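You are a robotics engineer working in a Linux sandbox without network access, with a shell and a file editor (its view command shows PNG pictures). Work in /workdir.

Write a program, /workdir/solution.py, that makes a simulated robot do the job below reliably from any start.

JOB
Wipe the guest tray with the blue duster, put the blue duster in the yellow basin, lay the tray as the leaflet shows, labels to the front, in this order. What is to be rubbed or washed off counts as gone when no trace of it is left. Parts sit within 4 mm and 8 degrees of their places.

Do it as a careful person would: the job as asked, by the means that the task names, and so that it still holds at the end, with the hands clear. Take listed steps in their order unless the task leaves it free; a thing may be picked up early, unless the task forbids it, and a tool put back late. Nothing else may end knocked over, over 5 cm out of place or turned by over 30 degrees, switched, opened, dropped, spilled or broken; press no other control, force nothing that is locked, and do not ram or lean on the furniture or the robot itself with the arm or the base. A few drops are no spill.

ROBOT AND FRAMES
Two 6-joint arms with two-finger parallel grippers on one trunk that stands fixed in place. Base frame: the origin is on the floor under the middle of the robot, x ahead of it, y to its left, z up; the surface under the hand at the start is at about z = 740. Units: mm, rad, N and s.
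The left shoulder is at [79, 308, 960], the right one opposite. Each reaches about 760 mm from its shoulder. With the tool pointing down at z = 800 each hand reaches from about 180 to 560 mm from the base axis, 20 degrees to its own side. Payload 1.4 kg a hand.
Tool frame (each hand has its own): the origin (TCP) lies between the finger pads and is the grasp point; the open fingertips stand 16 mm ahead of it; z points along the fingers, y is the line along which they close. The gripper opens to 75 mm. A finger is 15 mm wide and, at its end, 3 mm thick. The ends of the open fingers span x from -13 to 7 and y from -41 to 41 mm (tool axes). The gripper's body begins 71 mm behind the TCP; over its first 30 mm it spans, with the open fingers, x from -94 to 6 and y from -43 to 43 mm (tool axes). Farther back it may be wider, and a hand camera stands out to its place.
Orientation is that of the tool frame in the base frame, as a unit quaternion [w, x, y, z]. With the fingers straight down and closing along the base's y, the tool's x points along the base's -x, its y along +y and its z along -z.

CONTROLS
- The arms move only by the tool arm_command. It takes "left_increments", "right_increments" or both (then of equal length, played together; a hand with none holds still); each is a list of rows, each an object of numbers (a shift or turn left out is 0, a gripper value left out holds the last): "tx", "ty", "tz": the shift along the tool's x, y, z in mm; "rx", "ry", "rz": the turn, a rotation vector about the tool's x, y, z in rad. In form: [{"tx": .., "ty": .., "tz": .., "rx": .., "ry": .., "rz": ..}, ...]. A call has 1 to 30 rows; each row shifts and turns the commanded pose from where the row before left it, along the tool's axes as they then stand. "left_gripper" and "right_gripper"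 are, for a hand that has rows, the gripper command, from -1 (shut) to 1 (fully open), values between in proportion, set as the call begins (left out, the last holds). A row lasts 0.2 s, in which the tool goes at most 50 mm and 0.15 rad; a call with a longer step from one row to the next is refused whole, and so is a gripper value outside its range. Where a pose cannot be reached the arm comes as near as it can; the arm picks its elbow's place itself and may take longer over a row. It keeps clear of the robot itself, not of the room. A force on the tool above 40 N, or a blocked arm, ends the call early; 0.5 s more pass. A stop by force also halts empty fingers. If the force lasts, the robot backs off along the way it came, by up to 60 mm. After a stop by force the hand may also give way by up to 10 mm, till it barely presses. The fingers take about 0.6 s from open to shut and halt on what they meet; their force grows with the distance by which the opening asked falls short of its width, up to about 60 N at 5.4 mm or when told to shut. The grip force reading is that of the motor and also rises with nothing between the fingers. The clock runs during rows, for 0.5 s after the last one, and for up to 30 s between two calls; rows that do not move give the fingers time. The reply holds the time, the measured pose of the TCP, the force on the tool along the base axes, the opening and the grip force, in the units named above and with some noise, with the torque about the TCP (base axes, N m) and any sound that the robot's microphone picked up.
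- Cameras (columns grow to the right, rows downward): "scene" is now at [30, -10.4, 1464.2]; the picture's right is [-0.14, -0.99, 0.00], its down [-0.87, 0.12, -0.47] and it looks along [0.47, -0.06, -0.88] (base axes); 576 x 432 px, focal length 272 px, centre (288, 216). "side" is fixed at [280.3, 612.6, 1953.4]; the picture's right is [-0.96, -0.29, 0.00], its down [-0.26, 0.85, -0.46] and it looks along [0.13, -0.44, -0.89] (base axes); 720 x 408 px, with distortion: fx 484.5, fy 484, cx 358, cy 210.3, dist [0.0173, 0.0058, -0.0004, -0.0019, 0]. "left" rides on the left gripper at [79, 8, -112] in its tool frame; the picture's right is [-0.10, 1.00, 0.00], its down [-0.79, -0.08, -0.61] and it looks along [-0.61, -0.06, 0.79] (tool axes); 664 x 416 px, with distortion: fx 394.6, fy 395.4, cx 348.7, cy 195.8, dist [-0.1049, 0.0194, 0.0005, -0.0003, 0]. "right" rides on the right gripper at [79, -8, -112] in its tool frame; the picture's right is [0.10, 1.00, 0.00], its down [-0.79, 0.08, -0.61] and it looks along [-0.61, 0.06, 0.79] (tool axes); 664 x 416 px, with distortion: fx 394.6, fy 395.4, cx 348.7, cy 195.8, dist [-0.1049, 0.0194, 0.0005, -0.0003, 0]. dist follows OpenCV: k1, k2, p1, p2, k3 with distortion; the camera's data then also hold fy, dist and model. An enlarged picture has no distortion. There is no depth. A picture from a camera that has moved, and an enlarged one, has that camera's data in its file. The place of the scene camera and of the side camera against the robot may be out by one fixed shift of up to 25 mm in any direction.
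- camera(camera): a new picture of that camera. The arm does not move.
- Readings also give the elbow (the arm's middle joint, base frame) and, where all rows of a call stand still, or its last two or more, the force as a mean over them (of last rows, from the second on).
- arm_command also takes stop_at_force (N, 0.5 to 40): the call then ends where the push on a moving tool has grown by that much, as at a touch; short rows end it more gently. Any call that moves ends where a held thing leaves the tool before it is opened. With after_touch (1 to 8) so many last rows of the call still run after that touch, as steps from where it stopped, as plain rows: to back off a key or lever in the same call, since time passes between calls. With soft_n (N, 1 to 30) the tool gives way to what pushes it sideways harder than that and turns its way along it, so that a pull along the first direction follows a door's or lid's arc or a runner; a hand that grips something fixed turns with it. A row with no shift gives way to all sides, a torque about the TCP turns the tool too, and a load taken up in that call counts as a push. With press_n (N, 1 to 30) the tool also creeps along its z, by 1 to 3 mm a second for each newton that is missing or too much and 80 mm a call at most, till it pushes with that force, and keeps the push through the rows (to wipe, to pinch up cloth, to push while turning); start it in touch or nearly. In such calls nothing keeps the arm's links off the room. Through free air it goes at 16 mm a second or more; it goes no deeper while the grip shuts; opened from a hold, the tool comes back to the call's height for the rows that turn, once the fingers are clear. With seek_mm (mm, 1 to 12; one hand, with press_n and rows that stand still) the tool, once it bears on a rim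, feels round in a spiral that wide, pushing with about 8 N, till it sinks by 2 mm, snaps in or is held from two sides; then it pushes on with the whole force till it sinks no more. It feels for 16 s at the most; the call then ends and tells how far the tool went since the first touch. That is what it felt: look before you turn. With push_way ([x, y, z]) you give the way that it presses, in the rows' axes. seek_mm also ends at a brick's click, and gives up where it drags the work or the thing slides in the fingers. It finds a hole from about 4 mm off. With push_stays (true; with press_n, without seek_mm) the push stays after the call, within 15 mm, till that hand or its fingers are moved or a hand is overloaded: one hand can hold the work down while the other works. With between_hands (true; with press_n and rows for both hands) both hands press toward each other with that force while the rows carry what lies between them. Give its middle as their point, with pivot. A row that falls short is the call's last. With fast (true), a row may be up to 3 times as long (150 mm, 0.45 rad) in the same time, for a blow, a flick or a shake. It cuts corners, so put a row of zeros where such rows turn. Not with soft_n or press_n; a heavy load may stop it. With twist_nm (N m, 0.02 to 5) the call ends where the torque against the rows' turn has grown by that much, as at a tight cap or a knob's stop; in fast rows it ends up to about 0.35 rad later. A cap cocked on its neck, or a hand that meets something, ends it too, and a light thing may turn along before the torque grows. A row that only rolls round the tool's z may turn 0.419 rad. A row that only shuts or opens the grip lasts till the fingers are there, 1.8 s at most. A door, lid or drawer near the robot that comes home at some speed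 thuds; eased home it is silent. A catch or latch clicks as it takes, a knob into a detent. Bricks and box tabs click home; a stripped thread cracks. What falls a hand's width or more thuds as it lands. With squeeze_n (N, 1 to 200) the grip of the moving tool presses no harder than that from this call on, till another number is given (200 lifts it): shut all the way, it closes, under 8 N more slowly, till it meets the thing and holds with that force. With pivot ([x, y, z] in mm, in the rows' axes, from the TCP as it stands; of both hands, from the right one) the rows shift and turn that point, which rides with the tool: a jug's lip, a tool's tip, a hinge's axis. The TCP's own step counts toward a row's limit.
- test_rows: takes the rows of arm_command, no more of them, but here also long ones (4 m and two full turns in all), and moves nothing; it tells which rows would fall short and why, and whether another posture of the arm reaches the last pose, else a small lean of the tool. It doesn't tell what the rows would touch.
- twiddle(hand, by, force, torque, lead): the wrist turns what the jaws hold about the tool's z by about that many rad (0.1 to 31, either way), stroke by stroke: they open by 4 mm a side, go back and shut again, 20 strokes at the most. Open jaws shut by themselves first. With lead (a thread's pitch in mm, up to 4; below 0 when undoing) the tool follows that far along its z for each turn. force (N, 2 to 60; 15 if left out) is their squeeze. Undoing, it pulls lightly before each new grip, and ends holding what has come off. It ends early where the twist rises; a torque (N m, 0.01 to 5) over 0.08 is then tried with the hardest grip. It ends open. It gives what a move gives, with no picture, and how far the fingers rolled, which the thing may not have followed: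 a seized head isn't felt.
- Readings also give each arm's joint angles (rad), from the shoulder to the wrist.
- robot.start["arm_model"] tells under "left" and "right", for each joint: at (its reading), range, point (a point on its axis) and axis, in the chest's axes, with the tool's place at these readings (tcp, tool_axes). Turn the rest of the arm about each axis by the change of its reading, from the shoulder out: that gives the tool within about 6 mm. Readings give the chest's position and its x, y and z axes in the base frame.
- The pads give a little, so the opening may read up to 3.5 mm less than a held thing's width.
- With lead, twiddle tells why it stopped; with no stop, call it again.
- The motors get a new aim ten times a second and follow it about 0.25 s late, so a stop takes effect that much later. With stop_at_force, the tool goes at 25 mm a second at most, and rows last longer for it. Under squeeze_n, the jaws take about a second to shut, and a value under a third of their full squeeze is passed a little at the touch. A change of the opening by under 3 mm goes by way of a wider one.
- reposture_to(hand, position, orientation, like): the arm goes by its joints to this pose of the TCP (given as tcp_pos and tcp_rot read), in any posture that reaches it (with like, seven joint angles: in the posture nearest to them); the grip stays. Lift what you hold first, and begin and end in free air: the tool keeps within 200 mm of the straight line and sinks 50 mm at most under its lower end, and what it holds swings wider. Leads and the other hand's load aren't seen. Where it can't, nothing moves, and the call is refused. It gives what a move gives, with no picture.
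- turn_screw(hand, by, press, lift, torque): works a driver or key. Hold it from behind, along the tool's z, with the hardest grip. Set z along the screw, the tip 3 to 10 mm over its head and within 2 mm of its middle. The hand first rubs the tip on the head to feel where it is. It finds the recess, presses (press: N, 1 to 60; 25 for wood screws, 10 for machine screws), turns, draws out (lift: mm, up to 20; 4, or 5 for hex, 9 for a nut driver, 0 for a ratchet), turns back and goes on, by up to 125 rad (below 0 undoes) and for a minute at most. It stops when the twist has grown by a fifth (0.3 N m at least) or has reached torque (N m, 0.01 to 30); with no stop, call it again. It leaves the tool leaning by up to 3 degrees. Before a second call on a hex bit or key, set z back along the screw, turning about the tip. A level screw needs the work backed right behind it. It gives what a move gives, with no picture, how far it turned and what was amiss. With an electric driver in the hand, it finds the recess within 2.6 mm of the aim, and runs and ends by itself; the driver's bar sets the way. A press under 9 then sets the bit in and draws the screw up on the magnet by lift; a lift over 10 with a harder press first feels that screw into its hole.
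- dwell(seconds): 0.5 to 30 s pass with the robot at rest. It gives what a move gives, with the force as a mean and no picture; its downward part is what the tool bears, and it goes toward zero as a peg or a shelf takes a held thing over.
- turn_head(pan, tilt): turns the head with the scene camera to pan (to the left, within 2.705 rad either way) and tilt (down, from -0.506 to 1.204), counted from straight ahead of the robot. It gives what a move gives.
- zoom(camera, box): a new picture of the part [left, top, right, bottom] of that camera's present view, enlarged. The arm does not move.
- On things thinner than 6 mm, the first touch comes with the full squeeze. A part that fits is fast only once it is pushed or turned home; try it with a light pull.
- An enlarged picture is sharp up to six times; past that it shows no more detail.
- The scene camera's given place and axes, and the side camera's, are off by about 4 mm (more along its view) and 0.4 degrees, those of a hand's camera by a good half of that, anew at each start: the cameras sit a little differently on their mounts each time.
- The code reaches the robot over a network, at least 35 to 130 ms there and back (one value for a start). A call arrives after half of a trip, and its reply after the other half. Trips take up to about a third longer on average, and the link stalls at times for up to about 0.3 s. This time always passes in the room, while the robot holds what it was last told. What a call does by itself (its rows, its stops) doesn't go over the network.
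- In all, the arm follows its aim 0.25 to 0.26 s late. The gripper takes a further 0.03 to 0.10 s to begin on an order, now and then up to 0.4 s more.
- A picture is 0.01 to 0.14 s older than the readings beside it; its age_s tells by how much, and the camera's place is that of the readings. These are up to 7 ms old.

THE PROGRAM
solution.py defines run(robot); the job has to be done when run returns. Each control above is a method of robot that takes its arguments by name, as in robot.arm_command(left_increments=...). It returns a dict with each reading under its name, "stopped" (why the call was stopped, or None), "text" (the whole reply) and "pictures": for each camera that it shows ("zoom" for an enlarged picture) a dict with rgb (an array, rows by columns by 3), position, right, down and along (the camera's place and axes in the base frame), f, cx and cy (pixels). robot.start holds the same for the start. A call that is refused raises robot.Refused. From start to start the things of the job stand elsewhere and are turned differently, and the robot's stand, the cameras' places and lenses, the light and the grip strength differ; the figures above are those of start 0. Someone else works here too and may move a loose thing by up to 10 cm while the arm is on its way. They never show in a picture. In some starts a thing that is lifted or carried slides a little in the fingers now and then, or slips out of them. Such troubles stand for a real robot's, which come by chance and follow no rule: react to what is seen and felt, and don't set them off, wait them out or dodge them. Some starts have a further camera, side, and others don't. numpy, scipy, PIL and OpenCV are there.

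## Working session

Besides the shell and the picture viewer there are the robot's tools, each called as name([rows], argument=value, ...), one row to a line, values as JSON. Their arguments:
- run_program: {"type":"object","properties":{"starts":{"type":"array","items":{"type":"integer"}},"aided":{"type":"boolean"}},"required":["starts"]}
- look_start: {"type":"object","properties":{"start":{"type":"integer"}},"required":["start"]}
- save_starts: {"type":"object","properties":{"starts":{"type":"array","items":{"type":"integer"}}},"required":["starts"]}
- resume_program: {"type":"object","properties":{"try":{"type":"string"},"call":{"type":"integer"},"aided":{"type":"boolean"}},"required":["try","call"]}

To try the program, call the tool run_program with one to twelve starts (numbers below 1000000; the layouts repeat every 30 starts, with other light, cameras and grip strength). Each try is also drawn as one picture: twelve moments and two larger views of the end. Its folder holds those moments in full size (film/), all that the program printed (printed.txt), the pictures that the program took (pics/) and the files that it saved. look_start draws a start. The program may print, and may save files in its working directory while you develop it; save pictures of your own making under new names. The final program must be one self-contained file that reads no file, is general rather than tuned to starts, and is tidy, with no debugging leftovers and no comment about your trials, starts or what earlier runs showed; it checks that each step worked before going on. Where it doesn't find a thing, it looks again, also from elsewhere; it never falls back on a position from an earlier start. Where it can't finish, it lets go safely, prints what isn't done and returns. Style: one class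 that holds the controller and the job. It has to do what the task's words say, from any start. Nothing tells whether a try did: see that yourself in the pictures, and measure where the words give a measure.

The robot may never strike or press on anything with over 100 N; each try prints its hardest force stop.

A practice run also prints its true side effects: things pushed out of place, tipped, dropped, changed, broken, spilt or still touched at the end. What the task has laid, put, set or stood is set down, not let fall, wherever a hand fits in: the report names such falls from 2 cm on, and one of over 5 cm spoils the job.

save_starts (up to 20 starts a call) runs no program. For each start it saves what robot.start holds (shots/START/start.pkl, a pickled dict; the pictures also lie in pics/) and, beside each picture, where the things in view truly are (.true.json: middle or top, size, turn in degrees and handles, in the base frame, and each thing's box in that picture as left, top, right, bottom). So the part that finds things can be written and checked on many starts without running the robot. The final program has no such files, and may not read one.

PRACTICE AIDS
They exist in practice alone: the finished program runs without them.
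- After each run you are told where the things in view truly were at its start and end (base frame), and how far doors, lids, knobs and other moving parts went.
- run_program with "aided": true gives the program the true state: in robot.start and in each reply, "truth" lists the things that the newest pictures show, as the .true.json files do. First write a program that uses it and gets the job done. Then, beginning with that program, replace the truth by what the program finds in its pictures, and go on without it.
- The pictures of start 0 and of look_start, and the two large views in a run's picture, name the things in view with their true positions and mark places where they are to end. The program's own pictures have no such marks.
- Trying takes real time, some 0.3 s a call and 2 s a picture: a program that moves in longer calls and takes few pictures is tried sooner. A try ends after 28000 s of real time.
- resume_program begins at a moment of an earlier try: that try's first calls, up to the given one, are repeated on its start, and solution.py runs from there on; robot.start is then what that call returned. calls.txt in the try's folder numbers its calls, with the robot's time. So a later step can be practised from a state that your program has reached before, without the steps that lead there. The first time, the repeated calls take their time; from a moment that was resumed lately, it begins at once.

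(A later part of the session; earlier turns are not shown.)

```bash
cd /workdir && ls -la . dev tmp | head -150 && wc -l dev/*.py
```

```text
.:
total 60
drwxr-xr-x  8 agent agent  4096 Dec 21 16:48 .
drwxr-xr-x 22 root  root   4096 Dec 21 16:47 ..
drwxr-xr-x  2 agent agent  4096 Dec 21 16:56 dev
drwxr-xr-x  2 agent agent  4096 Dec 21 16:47 pics
-rwxr-xr-x  1 agent agent   106 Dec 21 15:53 py
drwxr-xr-x 31 agent agent  4096 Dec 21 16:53 runs
drwxr-xr-x 34 agent agent  4096 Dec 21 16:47 shots
-rw-r--r--  1 agent agent 12805 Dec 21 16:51 solution.py
drwxr-xr-x  3 agent agent  4096 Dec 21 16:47 start0
drwxr-xr-x  2 agent agent  4096 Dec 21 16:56 tmp

dev:
total 84
drwxr-xr-x 2 agent agent  4096 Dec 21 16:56 .
drwxr-xr-x 8 agent agent  4096 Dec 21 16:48 ..
-rw-r--r-- 1 agent agent  6162 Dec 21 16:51 arm.py
-rw-r--r-- 1 agent agent   421 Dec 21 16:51 ctl.py
-rw-r--r-- 1 agent agent   715 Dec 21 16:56 data.py
-rw-r--r-- 1 agent agent  9308 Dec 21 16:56 detect.py
-rw-r--r-- 1 agent agent  2349 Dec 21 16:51 geom.py
-rw-r--r-- 1 agent agent  2092 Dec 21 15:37 kin.py
-rw-r--r-- 1 agent agent   349 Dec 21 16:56 load.py
-rw-r--r-- 1 agent agent  8441 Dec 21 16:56 parts.py
-rw-r--r-- 1 agent agent  5094 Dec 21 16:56 shapes.py
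-rw-r--r-- 1 agent agent 10203 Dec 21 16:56 vision.py
-rw-r--r-- 1 agent agent   972 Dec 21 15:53 viz.py

tmp:
total 35244
drwxr-xr-x 2 agent agent     4096 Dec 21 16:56 .
drwxr-xr-x 8 agent agent     4096 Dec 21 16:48 ..
-rw-r--r-- 1 agent agent  1862451 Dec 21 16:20 a.png
-rw-r--r-- 1 agent agent  1344862 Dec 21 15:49 b.png
-rw-r--r-- 1 agent agent     4053 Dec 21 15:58 bundle.py
-rw-r--r-- 1 agent agent     1094 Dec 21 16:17 cams.pkl
-rw-r--r-- 1 agent agent 32567580 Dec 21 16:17 closeups.pkl
-rw-r--r-- 1 agent agent     2267 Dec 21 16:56 det.py
-rw-r--r-- 1 agent agent     1262 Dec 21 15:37 e1.py
-rw-r--r-- 1 agent agent     2074 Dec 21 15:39 e2.py
-rw-r--r-- 1 agent agent     3607 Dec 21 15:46 e3.py
-rw-r--r-- 1 agent agent     1409 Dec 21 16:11 e4.py
-rw-r--r-- 1 agent agent     1787 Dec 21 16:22 e5.py
-rw-r--r-- 1 agent agent      961 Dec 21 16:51 e6.py
-rw-r--r-- 1 agent agent   194898 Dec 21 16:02 err.pkl
-rw-r--r-- 1 agent agent     1546 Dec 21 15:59 err.py
-rw-r--r-- 1 agent agent     3316 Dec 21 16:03 errfit.py
-rw-r--r-- 1 agent agent     1158 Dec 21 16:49 fr.py
-rw-r--r-- 1 agent agent     1112 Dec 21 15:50 g.py
-rw-r--r-- 1 agent agent     1377 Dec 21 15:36 kinfit.py
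-rw-r--r-- 1 agent agent     2451 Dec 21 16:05 leaf.py
-rw-r--r-- 1 agent agent      773 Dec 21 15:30 mont.py
-rw-r--r-- 1 agent agent     3063 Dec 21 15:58 pm.py
-rw-r--r-- 1 agent agent      629 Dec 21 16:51 t.py
-rw-r--r-- 1 agent agent      733 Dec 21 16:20 v.py
-rw-r--r-- 1 agent agent      349 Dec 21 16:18 v2.py
-rw-r--r-- 1 agent agent    16961 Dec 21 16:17 worlds.pkl
  138 dev/arm.py
   13 dev/ctl.py
   16 dev/data.py
  184 dev/detect.py
   99 dev/geom.py
   41 dev/kin.py
    6 dev/load.py
  155 dev/parts.py
  107 dev/shapes.py
  205 dev/vision.py
   21 dev/viz.py
  985 total
```

```bash
cd /workdir && cat dev/geom.py dev/shapes.py dev/parts.py
```

```text
import time
from types import SimpleNamespace as Record

import cv2
import numpy as np
from scipy.ndimage import gaussian_filter1d, maximum_filter1d
from scipy.spatial import ConvexHull
from scipy.spatial.transform import Rotation

TABLE = 740.0
UP = np.array([0.0, 0.0, 1.0])


# ---------------------------------------------------------------- poses

def rot(vector):
    return cv2.Rodrigues(np.array(vector, float))[0]


def rotvec(R):
    return Rotation.from_matrix(R).as_rotvec()


def about(axis, angle):
    """Rotations about one coordinate axis, for an angle or an array of angles."""
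    K = np.cross(np.eye(3), np.eye(3)[axis])
    angle = np.asarray(angle, float)[..., None, None]
    return np.eye(3) + np.sin(angle) * K + (1 - np.cos(angle)) * (K @ K)


def rx(angle):
    return about(0, angle)


def ry(angle):
    return about(1, angle)


def rz(angle):
    return about(2, angle)


def pose(R=np.eye(3), p=(0, 0, 0)):
    T = np.zeros(np.broadcast_shapes(np.shape(R)[:-2], np.shape(p)[:-1]) + (4, 4))
    T[..., :3, :3], T[..., :3, 3], T[..., 3, 3] = R, p, 1
    return T


def flat(x, y, z, yaw=0.0):
    return pose(rz(yaw), (x, y, z))


def inv(T):
    R = np.swapaxes(T[..., :3, :3], -1, -2)
    return pose(R, -(R @ T[..., :3, 3:])[..., 0])


def apply(T, points):
    """The points moved by a pose, or by each pose of an array."""
    points = np.asarray(points, float)
    origin = T[..., :3, 3] if T.ndim == 2 or points.ndim == 1 else T[..., None, :3, 3]
    return points @ np.swapaxes(T[..., :3, :3], -1, -2) + origin


def shifted(T, shift):
    return pose(T[..., :3, :3], T[..., :3, 3] + shift)


def twist(step, pivot):
    """The motion that turns by step[3:] about the pivot and shifts by step[:3]."""
    R = rot(step[3:])
    return pose(R, pivot - R @ pivot + step[:3])


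def between(A, B):
    """Shift and rotation vector that lead from pose A to pose B, in base axes."""
    return np.r_[B[:3, 3] - A[:3, 3], rotvec(B[:3, :3] @ A[:3, :3].T)]


def heading(T):
    return np.arctan2(T[1, 0], T[0, 0])


def wrap(angle, period=2 * np.pi):
    return (angle + period / 2) % period - period / 2


def unit(v):
    return v / np.maximum(np.linalg.norm(v, axis=-1, keepdims=True), 1e-9)


def dot(a, b):
    return (a * b).sum(-1)


def spread(*deviations):
    return np.diag(np.array(deviations, float) ** 2)


# ---------------------------------------------------------------- shapes
# A shape stands on z = 0 with its front towards -y. Its edges are rows of point, tangent, the two
# adjoining normals and rounding radius. Screens hide what is behind them; solids are kept clear of.

def outline(length, width, corner, step=4.0):
    """Points and outward normals round a rectangle with rounded corners (or a circle)."""
    points, normals = [], []
    half = np.array([length / 2 - corner, width / 2 - corner, 0])
    for k, signs in enumerate(([1, 1, 0], [-1, 1, 0], [-1, -1, 0], [1, -1, 0])):
        centre, after = half * signs, half * [-signs[1], signs[0], 0]
        count = int(np.ceil(corner * np.pi / 2 / step))
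        for angle in (k + (np.arange(count) + 0.5) / max(count, 1)) * np.pi / 2:
            normals.append(rz(angle)[:, 0])
            points.append(centre + corner * normals[-1])
        count = int(np.linalg.norm(after - centre) / step)
        for share in (np.arange(count) + 0.5) / max(count, 1):
            normals.append(rz((k + 1) * np.pi / 2)[:, 0])
            points.append(centre + (after - centre) * share + corner * normals[-1])
    return np.array(points), np.array(normals)


def brim(length, width, corner, z, facing=1, rounding=0.0, inward=False, x=0.0, step=4.0):
    """The edge between a wall and a level face that looks up (1) or down (-1)."""
    points, normals = outline(length, width, corner, step)
    normals = -normals if inward else normals
    level = np.tile(UP * facing, (len(points), 1))
    points = points + [x, 0, z] - rounding * (normals + level)
    return np.c_[points, np.cross(UP, normals), normals, level, np.full(len(points), rounding)]


def ring(diameter, z, **options):
    return brim(diameter, diameter, diameter / 2, z, **options)


def posts(length, width, low, high, rounding=0.0):
    """The four upright edges of a block."""
    return np.array([[sx * (length / 2 - rounding), sy * (width / 2 - rounding), z, *UP,
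                      sx, 0, 0, 0, sy, 0, rounding]
                     for sx in (-1, 1) for sy in (-1, 1) for z in np.arange(low + 2, high - 1, 4.0)])


def block(length, width, height, rounding=0.0):
    return [brim(length, width, rounding, height, 1, rounding),
            brim(length, width, rounding, 0, -1, rounding),
            posts(length, width, rounding, height - rounding, rounding)]


def lathe(profile):
    """Points on the wall of a turned body, whose outline depends on where it is seen from."""
    rows = []
    for (z0, r0), (z1, r1) in zip(profile, profile[1:]):
        count = int(np.hypot(z1 - z0, r1 - r0) / 4)
        for share in (np.arange(count) + 0.5) / max(count, 1):
            rows.append([z0 + (z1 - z0) * share, r0 + (r1 - r0) * share, (r1 - r0) / (z1 - z0)])
    return np.array(rows).reshape(-1, 3)


def convex(points):
    points = np.array(points, float)
    middle = points.mean(0)
    return Record(points=points, planes=np.unique(ConvexHull(points).equations.round(5), axis=0),
                  middle=middle, radius=np.linalg.norm(points - middle, axis=1).max())


def box(x, y, z):
    return convex([[a, b, c] for a in x for b in y for c in z])


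def slab(length, width, height):
    return box((-length / 2, length / 2), (-width / 2, width / 2), (0, height))


def turned(profile):
    angles = np.arange(20) * np.pi / 10
    return convex([[r * np.cos(a), r * np.sin(a), z] for z, r in profile for a in angles])


def solid(length, width, corner, low, high, wall=0.0, frame=np.eye(4)):
    """An upright prism with rounded corners; with a wall thickness, only its wall."""
    return Record(length=length, width=width, corner=corner, low=low, high=high, wall=wall, frame=frame)


def distance(points, body, T):
    """How far points lie outside a solid of a thing at T."""
    local = apply(inv(T @ body.frame), points)
    x = np.abs(local[..., 0]) - body.length / 2 + body.corner
    y = np.abs(local[..., 1]) - body.width / 2 + body.corner
    side = np.hypot(np.maximum(x, 0), np.maximum(y, 0)) + np.minimum(np.maximum(x, y), 0) - body.corner
    if body.wall:
        side = np.maximum(side, -side - body.wall)
    level = np.maximum(local[..., 2] - body.high, body.low - local[..., 2])
    return np.hypot(np.maximum(side, 0), np.maximum(level, 0)) + np.minimum(np.maximum(side, level), 0)


def surface(body):
    """Rows of point and normal, spread over the outside of a solid."""
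    height = body.high - body.low
    step = np.sqrt(body.length * body.width + (body.length + body.width) * height) / 7
    rim, normals = outline(body.length, body.width, body.corner, step)
    rows = [np.c_[rim + z * UP, normals]
            for z in np.linspace(body.low + 1, body.high - 1, int(height / step) + 2)]
    for share in (0.3, 0.65, 0.9):
        face = share * rim[::1 if share > 0.5 else 3]
        rows += [np.c_[face + z * UP, np.tile(facing * UP, (len(face), 1))]
                 for z, facing in ((body.low, -1), (body.high, 1))]
    rows = np.vstack(rows)
    return np.c_[apply(body.frame, rows[:, :3]), rows[:, 3:] @ body.frame[:3, :3].T]


# ---------------------------------------------------------------- the things of the job

ROUND, HALF_TURN, ONE_WAY = 24, 2, 1
ON_FACE, ON_SIDE, ON_HEAD = rx(np.pi / 2), ry(np.pi / 2), rx(np.pi)


def make_shape(edges, solids, screens=(), wall=(), pinches=(), turns=HALF_TURN, tumbles=(),
               floor=0.0, squeeze=20.0, crisp=0.8, tinted=lambda points: True):
    """Turns is how often the outline repeats in a full turn, tumbles how it lies when tipped over.

    Floor is the height at which it carries what is put into it, crisp the share of its edges that
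    a picture can be expected to show, and tinted tells where it has its main colour.
    """
    skin = np.vstack([surface(body) for body in solids])
    rests = [pose(R, [0, 0, 0]) for R in (np.eye(3), *tumbles)]
    middle = (skin[:, :3].min(0) + skin[:, :3].max(0)) / 2
    for rest in rests:
        rest[:3, 3] = -np.r_[apply(rest, middle)[:2], apply(rest, skin[:, :3])[:, 2].min()]
    return Record(edges=np.vstack(edges), wall=lathe(wall), screens=list(screens), halo=1.0,
                  solids=solids, skin=skin, tinted=np.ones(len(skin), bool) & tinted(skin[:, :3]),
                  middle=middle, radius=np.linalg.norm(skin[:, :3] - middle, axis=1).max(),
                  height=skin[:, 2].max(), rests=rests, pinches=list(pinches), turns=turns,
                  floor=floor, squeeze=squeeze, crisp=crisp)


def pinch(z, width, axis=None, x=0.0, cost=0.0):
    """A place for the pads; without an axis they may close along any diameter."""
    return Record(point=np.array([x, 0.0, z]), width=width, axis=axis, cost=cost)


def tub(length, width, corner, height, wall, top, bottom, floor, **options):
    inner = max(corner - wall / 2, 0)
    edges = [brim(length, width, corner, height, 1, top), brim(length, width, corner, 0, -1, bottom),
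             brim(length - 2 * wall, width - 2 * wall, inner, height, 1, top, inward=True)]
    return make_shape(edges, [solid(length, width, corner, 0, height, wall)], floor=floor, **options)


def holder(width, height, holes):
    pinches = [pinch(height / 2, width, 1, x, abs(x) / 40) for x in (0, -30, 30, -55, 55)]
    return make_shape(block(192, width, height) + holes, [solid(192, width, 0, 0, height)],
                      [slab(192, width, height)], pinches=pinches, tumbles=[ON_FACE, ON_HEAD],
                      floor=5.0, squeeze=35.0, crisp=0.7)


def carton(height):
    pinches = [pinch(z, width, axis, cost=cost + extra) for width, axis, cost in ((22, 1, 0), (45, 0, 0.4))
               for z, extra in ((height - 20, 0), (height - 10, 0.3), (height - 35, 0.6))]
    return make_shape(block(45, 22, height), [solid(45, 22, 0, 0, height)], [slab(45, 22, height)],
                      pinches=pinches, tumbles=[ON_FACE, ON_SIDE, ON_HEAD], squeeze=15.0)


def leaflet():
    lean = pose(rx(-np.pi / 6), (0, 0, 2))
    rim = brim(424, 294, 0, 0, rounding=0.0, step=8.0)
    board = lean @ pose(rx(np.pi / 2), (0, 0, 147))
    edges = np.c_[apply(board, rim[:, :3]), (rim[:, 3:12].reshape(-1, 3, 3) @ board[:3, :3].T).reshape(-1, 9),
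                  rim[:, 12]]
    solids = [solid(424, 294, 0, -6, 0, frame=board), solid(424, 150, 0, 0, 6, frame=flat(0, 75, 0))]
    screen = convex(apply(board, box((-212, 212), (-147, 147), (-4, 0)).points))
    shape = make_shape([edges], solids, [screen], turns=ONE_WAY, tinted=lambda points: points[:, 2] > 8)
    shape.rests = [np.eye(4)]
    return shape


TRAY = tub(354, 258, 3, 20, 8.1, 2.4, 3.9, 4.0, crisp=0.7)
BASIN = tub(190.4, 170.4, 20.8, 27.9, 3, 1, 9.8, 4.0, crisp=0.7)
DISH = tub(86, 58, 10.5, 18, 3.9, 1.1, 4.2, 4.0, crisp=0.55, tumbles=[ON_FACE, ON_HEAD],
           pinches=[pinch(10, 58, 1), pinch(10, 58, 1, -15, 0.4), pinch(10, 58, 1, 15, 0.4)])
LEAFLET = leaflet()
STAND = holder(52, 24, [ring(37, 24, inward=True, x=x) for x in (-69, -23, 23, 69)])
RACK = holder(40, 30, [brim(47, 24, 0, 30, inward=True, x=x) for x in (-60, 0, 60)])
TALL_CARTON, SHORT_CARTON = carton(100), carton(75)
BOTTLE = make_shape(
    [ring(23.6, 95, rounding=0.9, step=3), ring(23.6, 81.5, facing=-1, step=3), ring(35, 70.4),
     ring(35, 0, facing=-1, rounding=3.7)],
    [solid(35, 35, 17.5, 0, 74), solid(23.6, 23.6, 11.8, 74, 95)],
    [turned([(1, 17), (70.4, 17), (80.5, 11)]), turned([(81.5, 11.5), (94.5, 11.5)])],
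    wall=[(3, 17.5), (70.4, 17.5)], turns=ROUND, tumbles=[ON_FACE],
    pinches=[pinch(57, 35), pinch(89.5, 23.6, cost=0.6), pinch(45, 35, cost=0.6)],
    tinted=lambda points: (np.abs(points[:, 2] - 43) > 16) & (np.hypot(points[:, 0], points[:, 1]) > 13))
SOAP = make_shape(
    block(58, 38, 22, 4.5) + [brim(56, 15, 0, 22, inward=True)], [solid(58, 38, 4.5, 0, 22)],
    [convex(np.r_[slab(52, 32, 22).points, slab(58, 38, 16).points + [0, 0, 3]])],
    pinches=[pinch(14, 58, 0), pinch(14, 38, 1)], tumbles=[ON_FACE, ON_SIDE, ON_HEAD], crisp=0.7,
    tinted=lambda points: (np.abs(points[:, 1]) > 8) | (points[:, 2] < 20))
COASTER = make_shape(
    [ring(60, 16, rounding=1.9), ring(60, 0, facing=-1, rounding=3.2),
     ring(51.9, 16, inward=True, rounding=0.8)], [solid(60, 60, 30, 0, 16)],
    wall=[(3, 30), (14, 30)], pinches=[pinch(8.5, 60)], turns=ROUND, tumbles=[ON_HEAD, ON_FACE],
    floor=4.0, crisp=0.7)
GLASS = make_shape(
    [ring(53.6, 85), ring(49.6, 85, inward=True), ring(45.3, 0, facing=-1)],
    [solid(50, 50, 25, 0, 45), solid(53.6, 53.6, 26.8, 45, 85)], wall=[(0, 22.65), (85, 26.8)],
    pinches=[pinch(70, 53), pinch(50, 51, cost=0.8)], turns=ROUND, tumbles=[ON_FACE, ON_HEAD],
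    floor=70.2, crisp=0.55)
COVER = make_shape(
    [ring(58.7, 15.8, rounding=1.0), ring(58.7, 0, facing=-1)], [solid(58.7, 58.7, 29.35, 0, 15.8)],
    [turned([(0, 29), (15.5, 29)])], wall=[(0, 29.35), (15, 29.35)], pinches=[pinch(8.5, 58.7)],
    turns=ROUND, tumbles=[ON_HEAD, ON_FACE], squeeze=9.0)
PLATE = Record(T=np.eye(4), shape=Record(
    solids=[solid(260, 850, 0, 780, 892, frame=flat(32, 0, 0))], middle=np.array([32.0, 0, 830]),
    radius=460.0, screens=[box((-98, 162), (-425, 425), (830, 892))], halo=8.0))

# Logarithms of red and of blue over green and of green itself, against the table; the last's spread.
COLOURS = {
    "table": (0.0, 0.0, -0.05, 0.22), "tray": (-0.01, 0.02, 0.58, 0.15), "white": (0.05, -0.055, 0.42, 0.3),
    "teak": (0.39, -0.5, -0.6, 0.55), "amber": (0.29, -0.95, 0.0, 0.35), "yellow": (0.13, -0.95, 0.0, 0.35),
    "mint": (-0.37, -0.07, 0.1, 0.35), "green": (-0.57, -0.11, -0.27, 0.4), "pink": (0.28, -0.03, 0.0, 0.35),
    "sky": (-0.28, 0.28, -0.3, 0.4), "blue": (-0.21, 1.04, -0.9, 0.45), "slate": (-0.065, -0.02, -0.3, 0.3),
    "glass": (-0.11, -0.03, 0.1, 0.25)}

FIXTURES = [("tray", TRAY, "tray"), ("leaflet", LEAFLET, "white"), ("basin", BASIN, "yellow")]

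# The leaflet, step by step: name, shape, colour, what it goes into, and where in that (right, back).
LAYOUT = [
    ("carton rack", RACK, "teak", "tray", (-58, 85)),
    ("bottle stand", STAND, "teak", "tray", (-58, 2)),
    ("soap dish", DISH, "slate", "tray", (-58, -75)),
    ("back coaster", COASTER, "teak", "tray", (118.5, 50)),
    ("front coaster", COASTER, "teak", "tray", (118.5, -45)),
    ("vanity kit", SHORT_CARTON, "white", "carton rack", (0, 0)),
    ("shower cap", SHORT_CARTON, "sky", "carton rack", (60, 0)),
    ("dental kit", TALL_CARTON, "green", "carton rack", (-60, 0)),
    ("conditioner", BOTTLE, "white", "bottle stand", (-23, 0)),
    ("shower gel", BOTTLE, "mint", "bottle stand", (23, 0)),
    ("shampoo", BOTTLE, "amber", "bottle stand", (-69, 0)),
    ("body lotion", BOTTLE, "pink", "bottle stand", (69, 0)),
    ("soap", SOAP, "white", "soap dish", (0, 0)),
    ("back glass", GLASS, "glass", "back coaster", (0, 0)),
    ("front glass", GLASS, "glass", "front coaster", (0, 0)),
    ("back cover", COVER, "white", "back glass", (0, 0)),
    ("front cover", COVER, "white", "front glass", (0, 0))]


def make_things():
    """All things by name, as yet without a pose."""
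    things = {}
    for name, shape, colour, *place in FIXTURES + LAYOUT:
        things[name] = Record(name=name, shape=shape, colour=colour, T=None, label=None, laid=False,
                              holder=things[place[0]] if place else None, spot=place[1] if place else None)
    return things


def middle_of(thing):
    return apply(thing.T, thing.shape.middle)


def lowest(shape, T):
    return apply(T, shape.skin[:, :3])[..., 2].min(-1)


def upright(T):
    return T[2, 2] > 0.95
```

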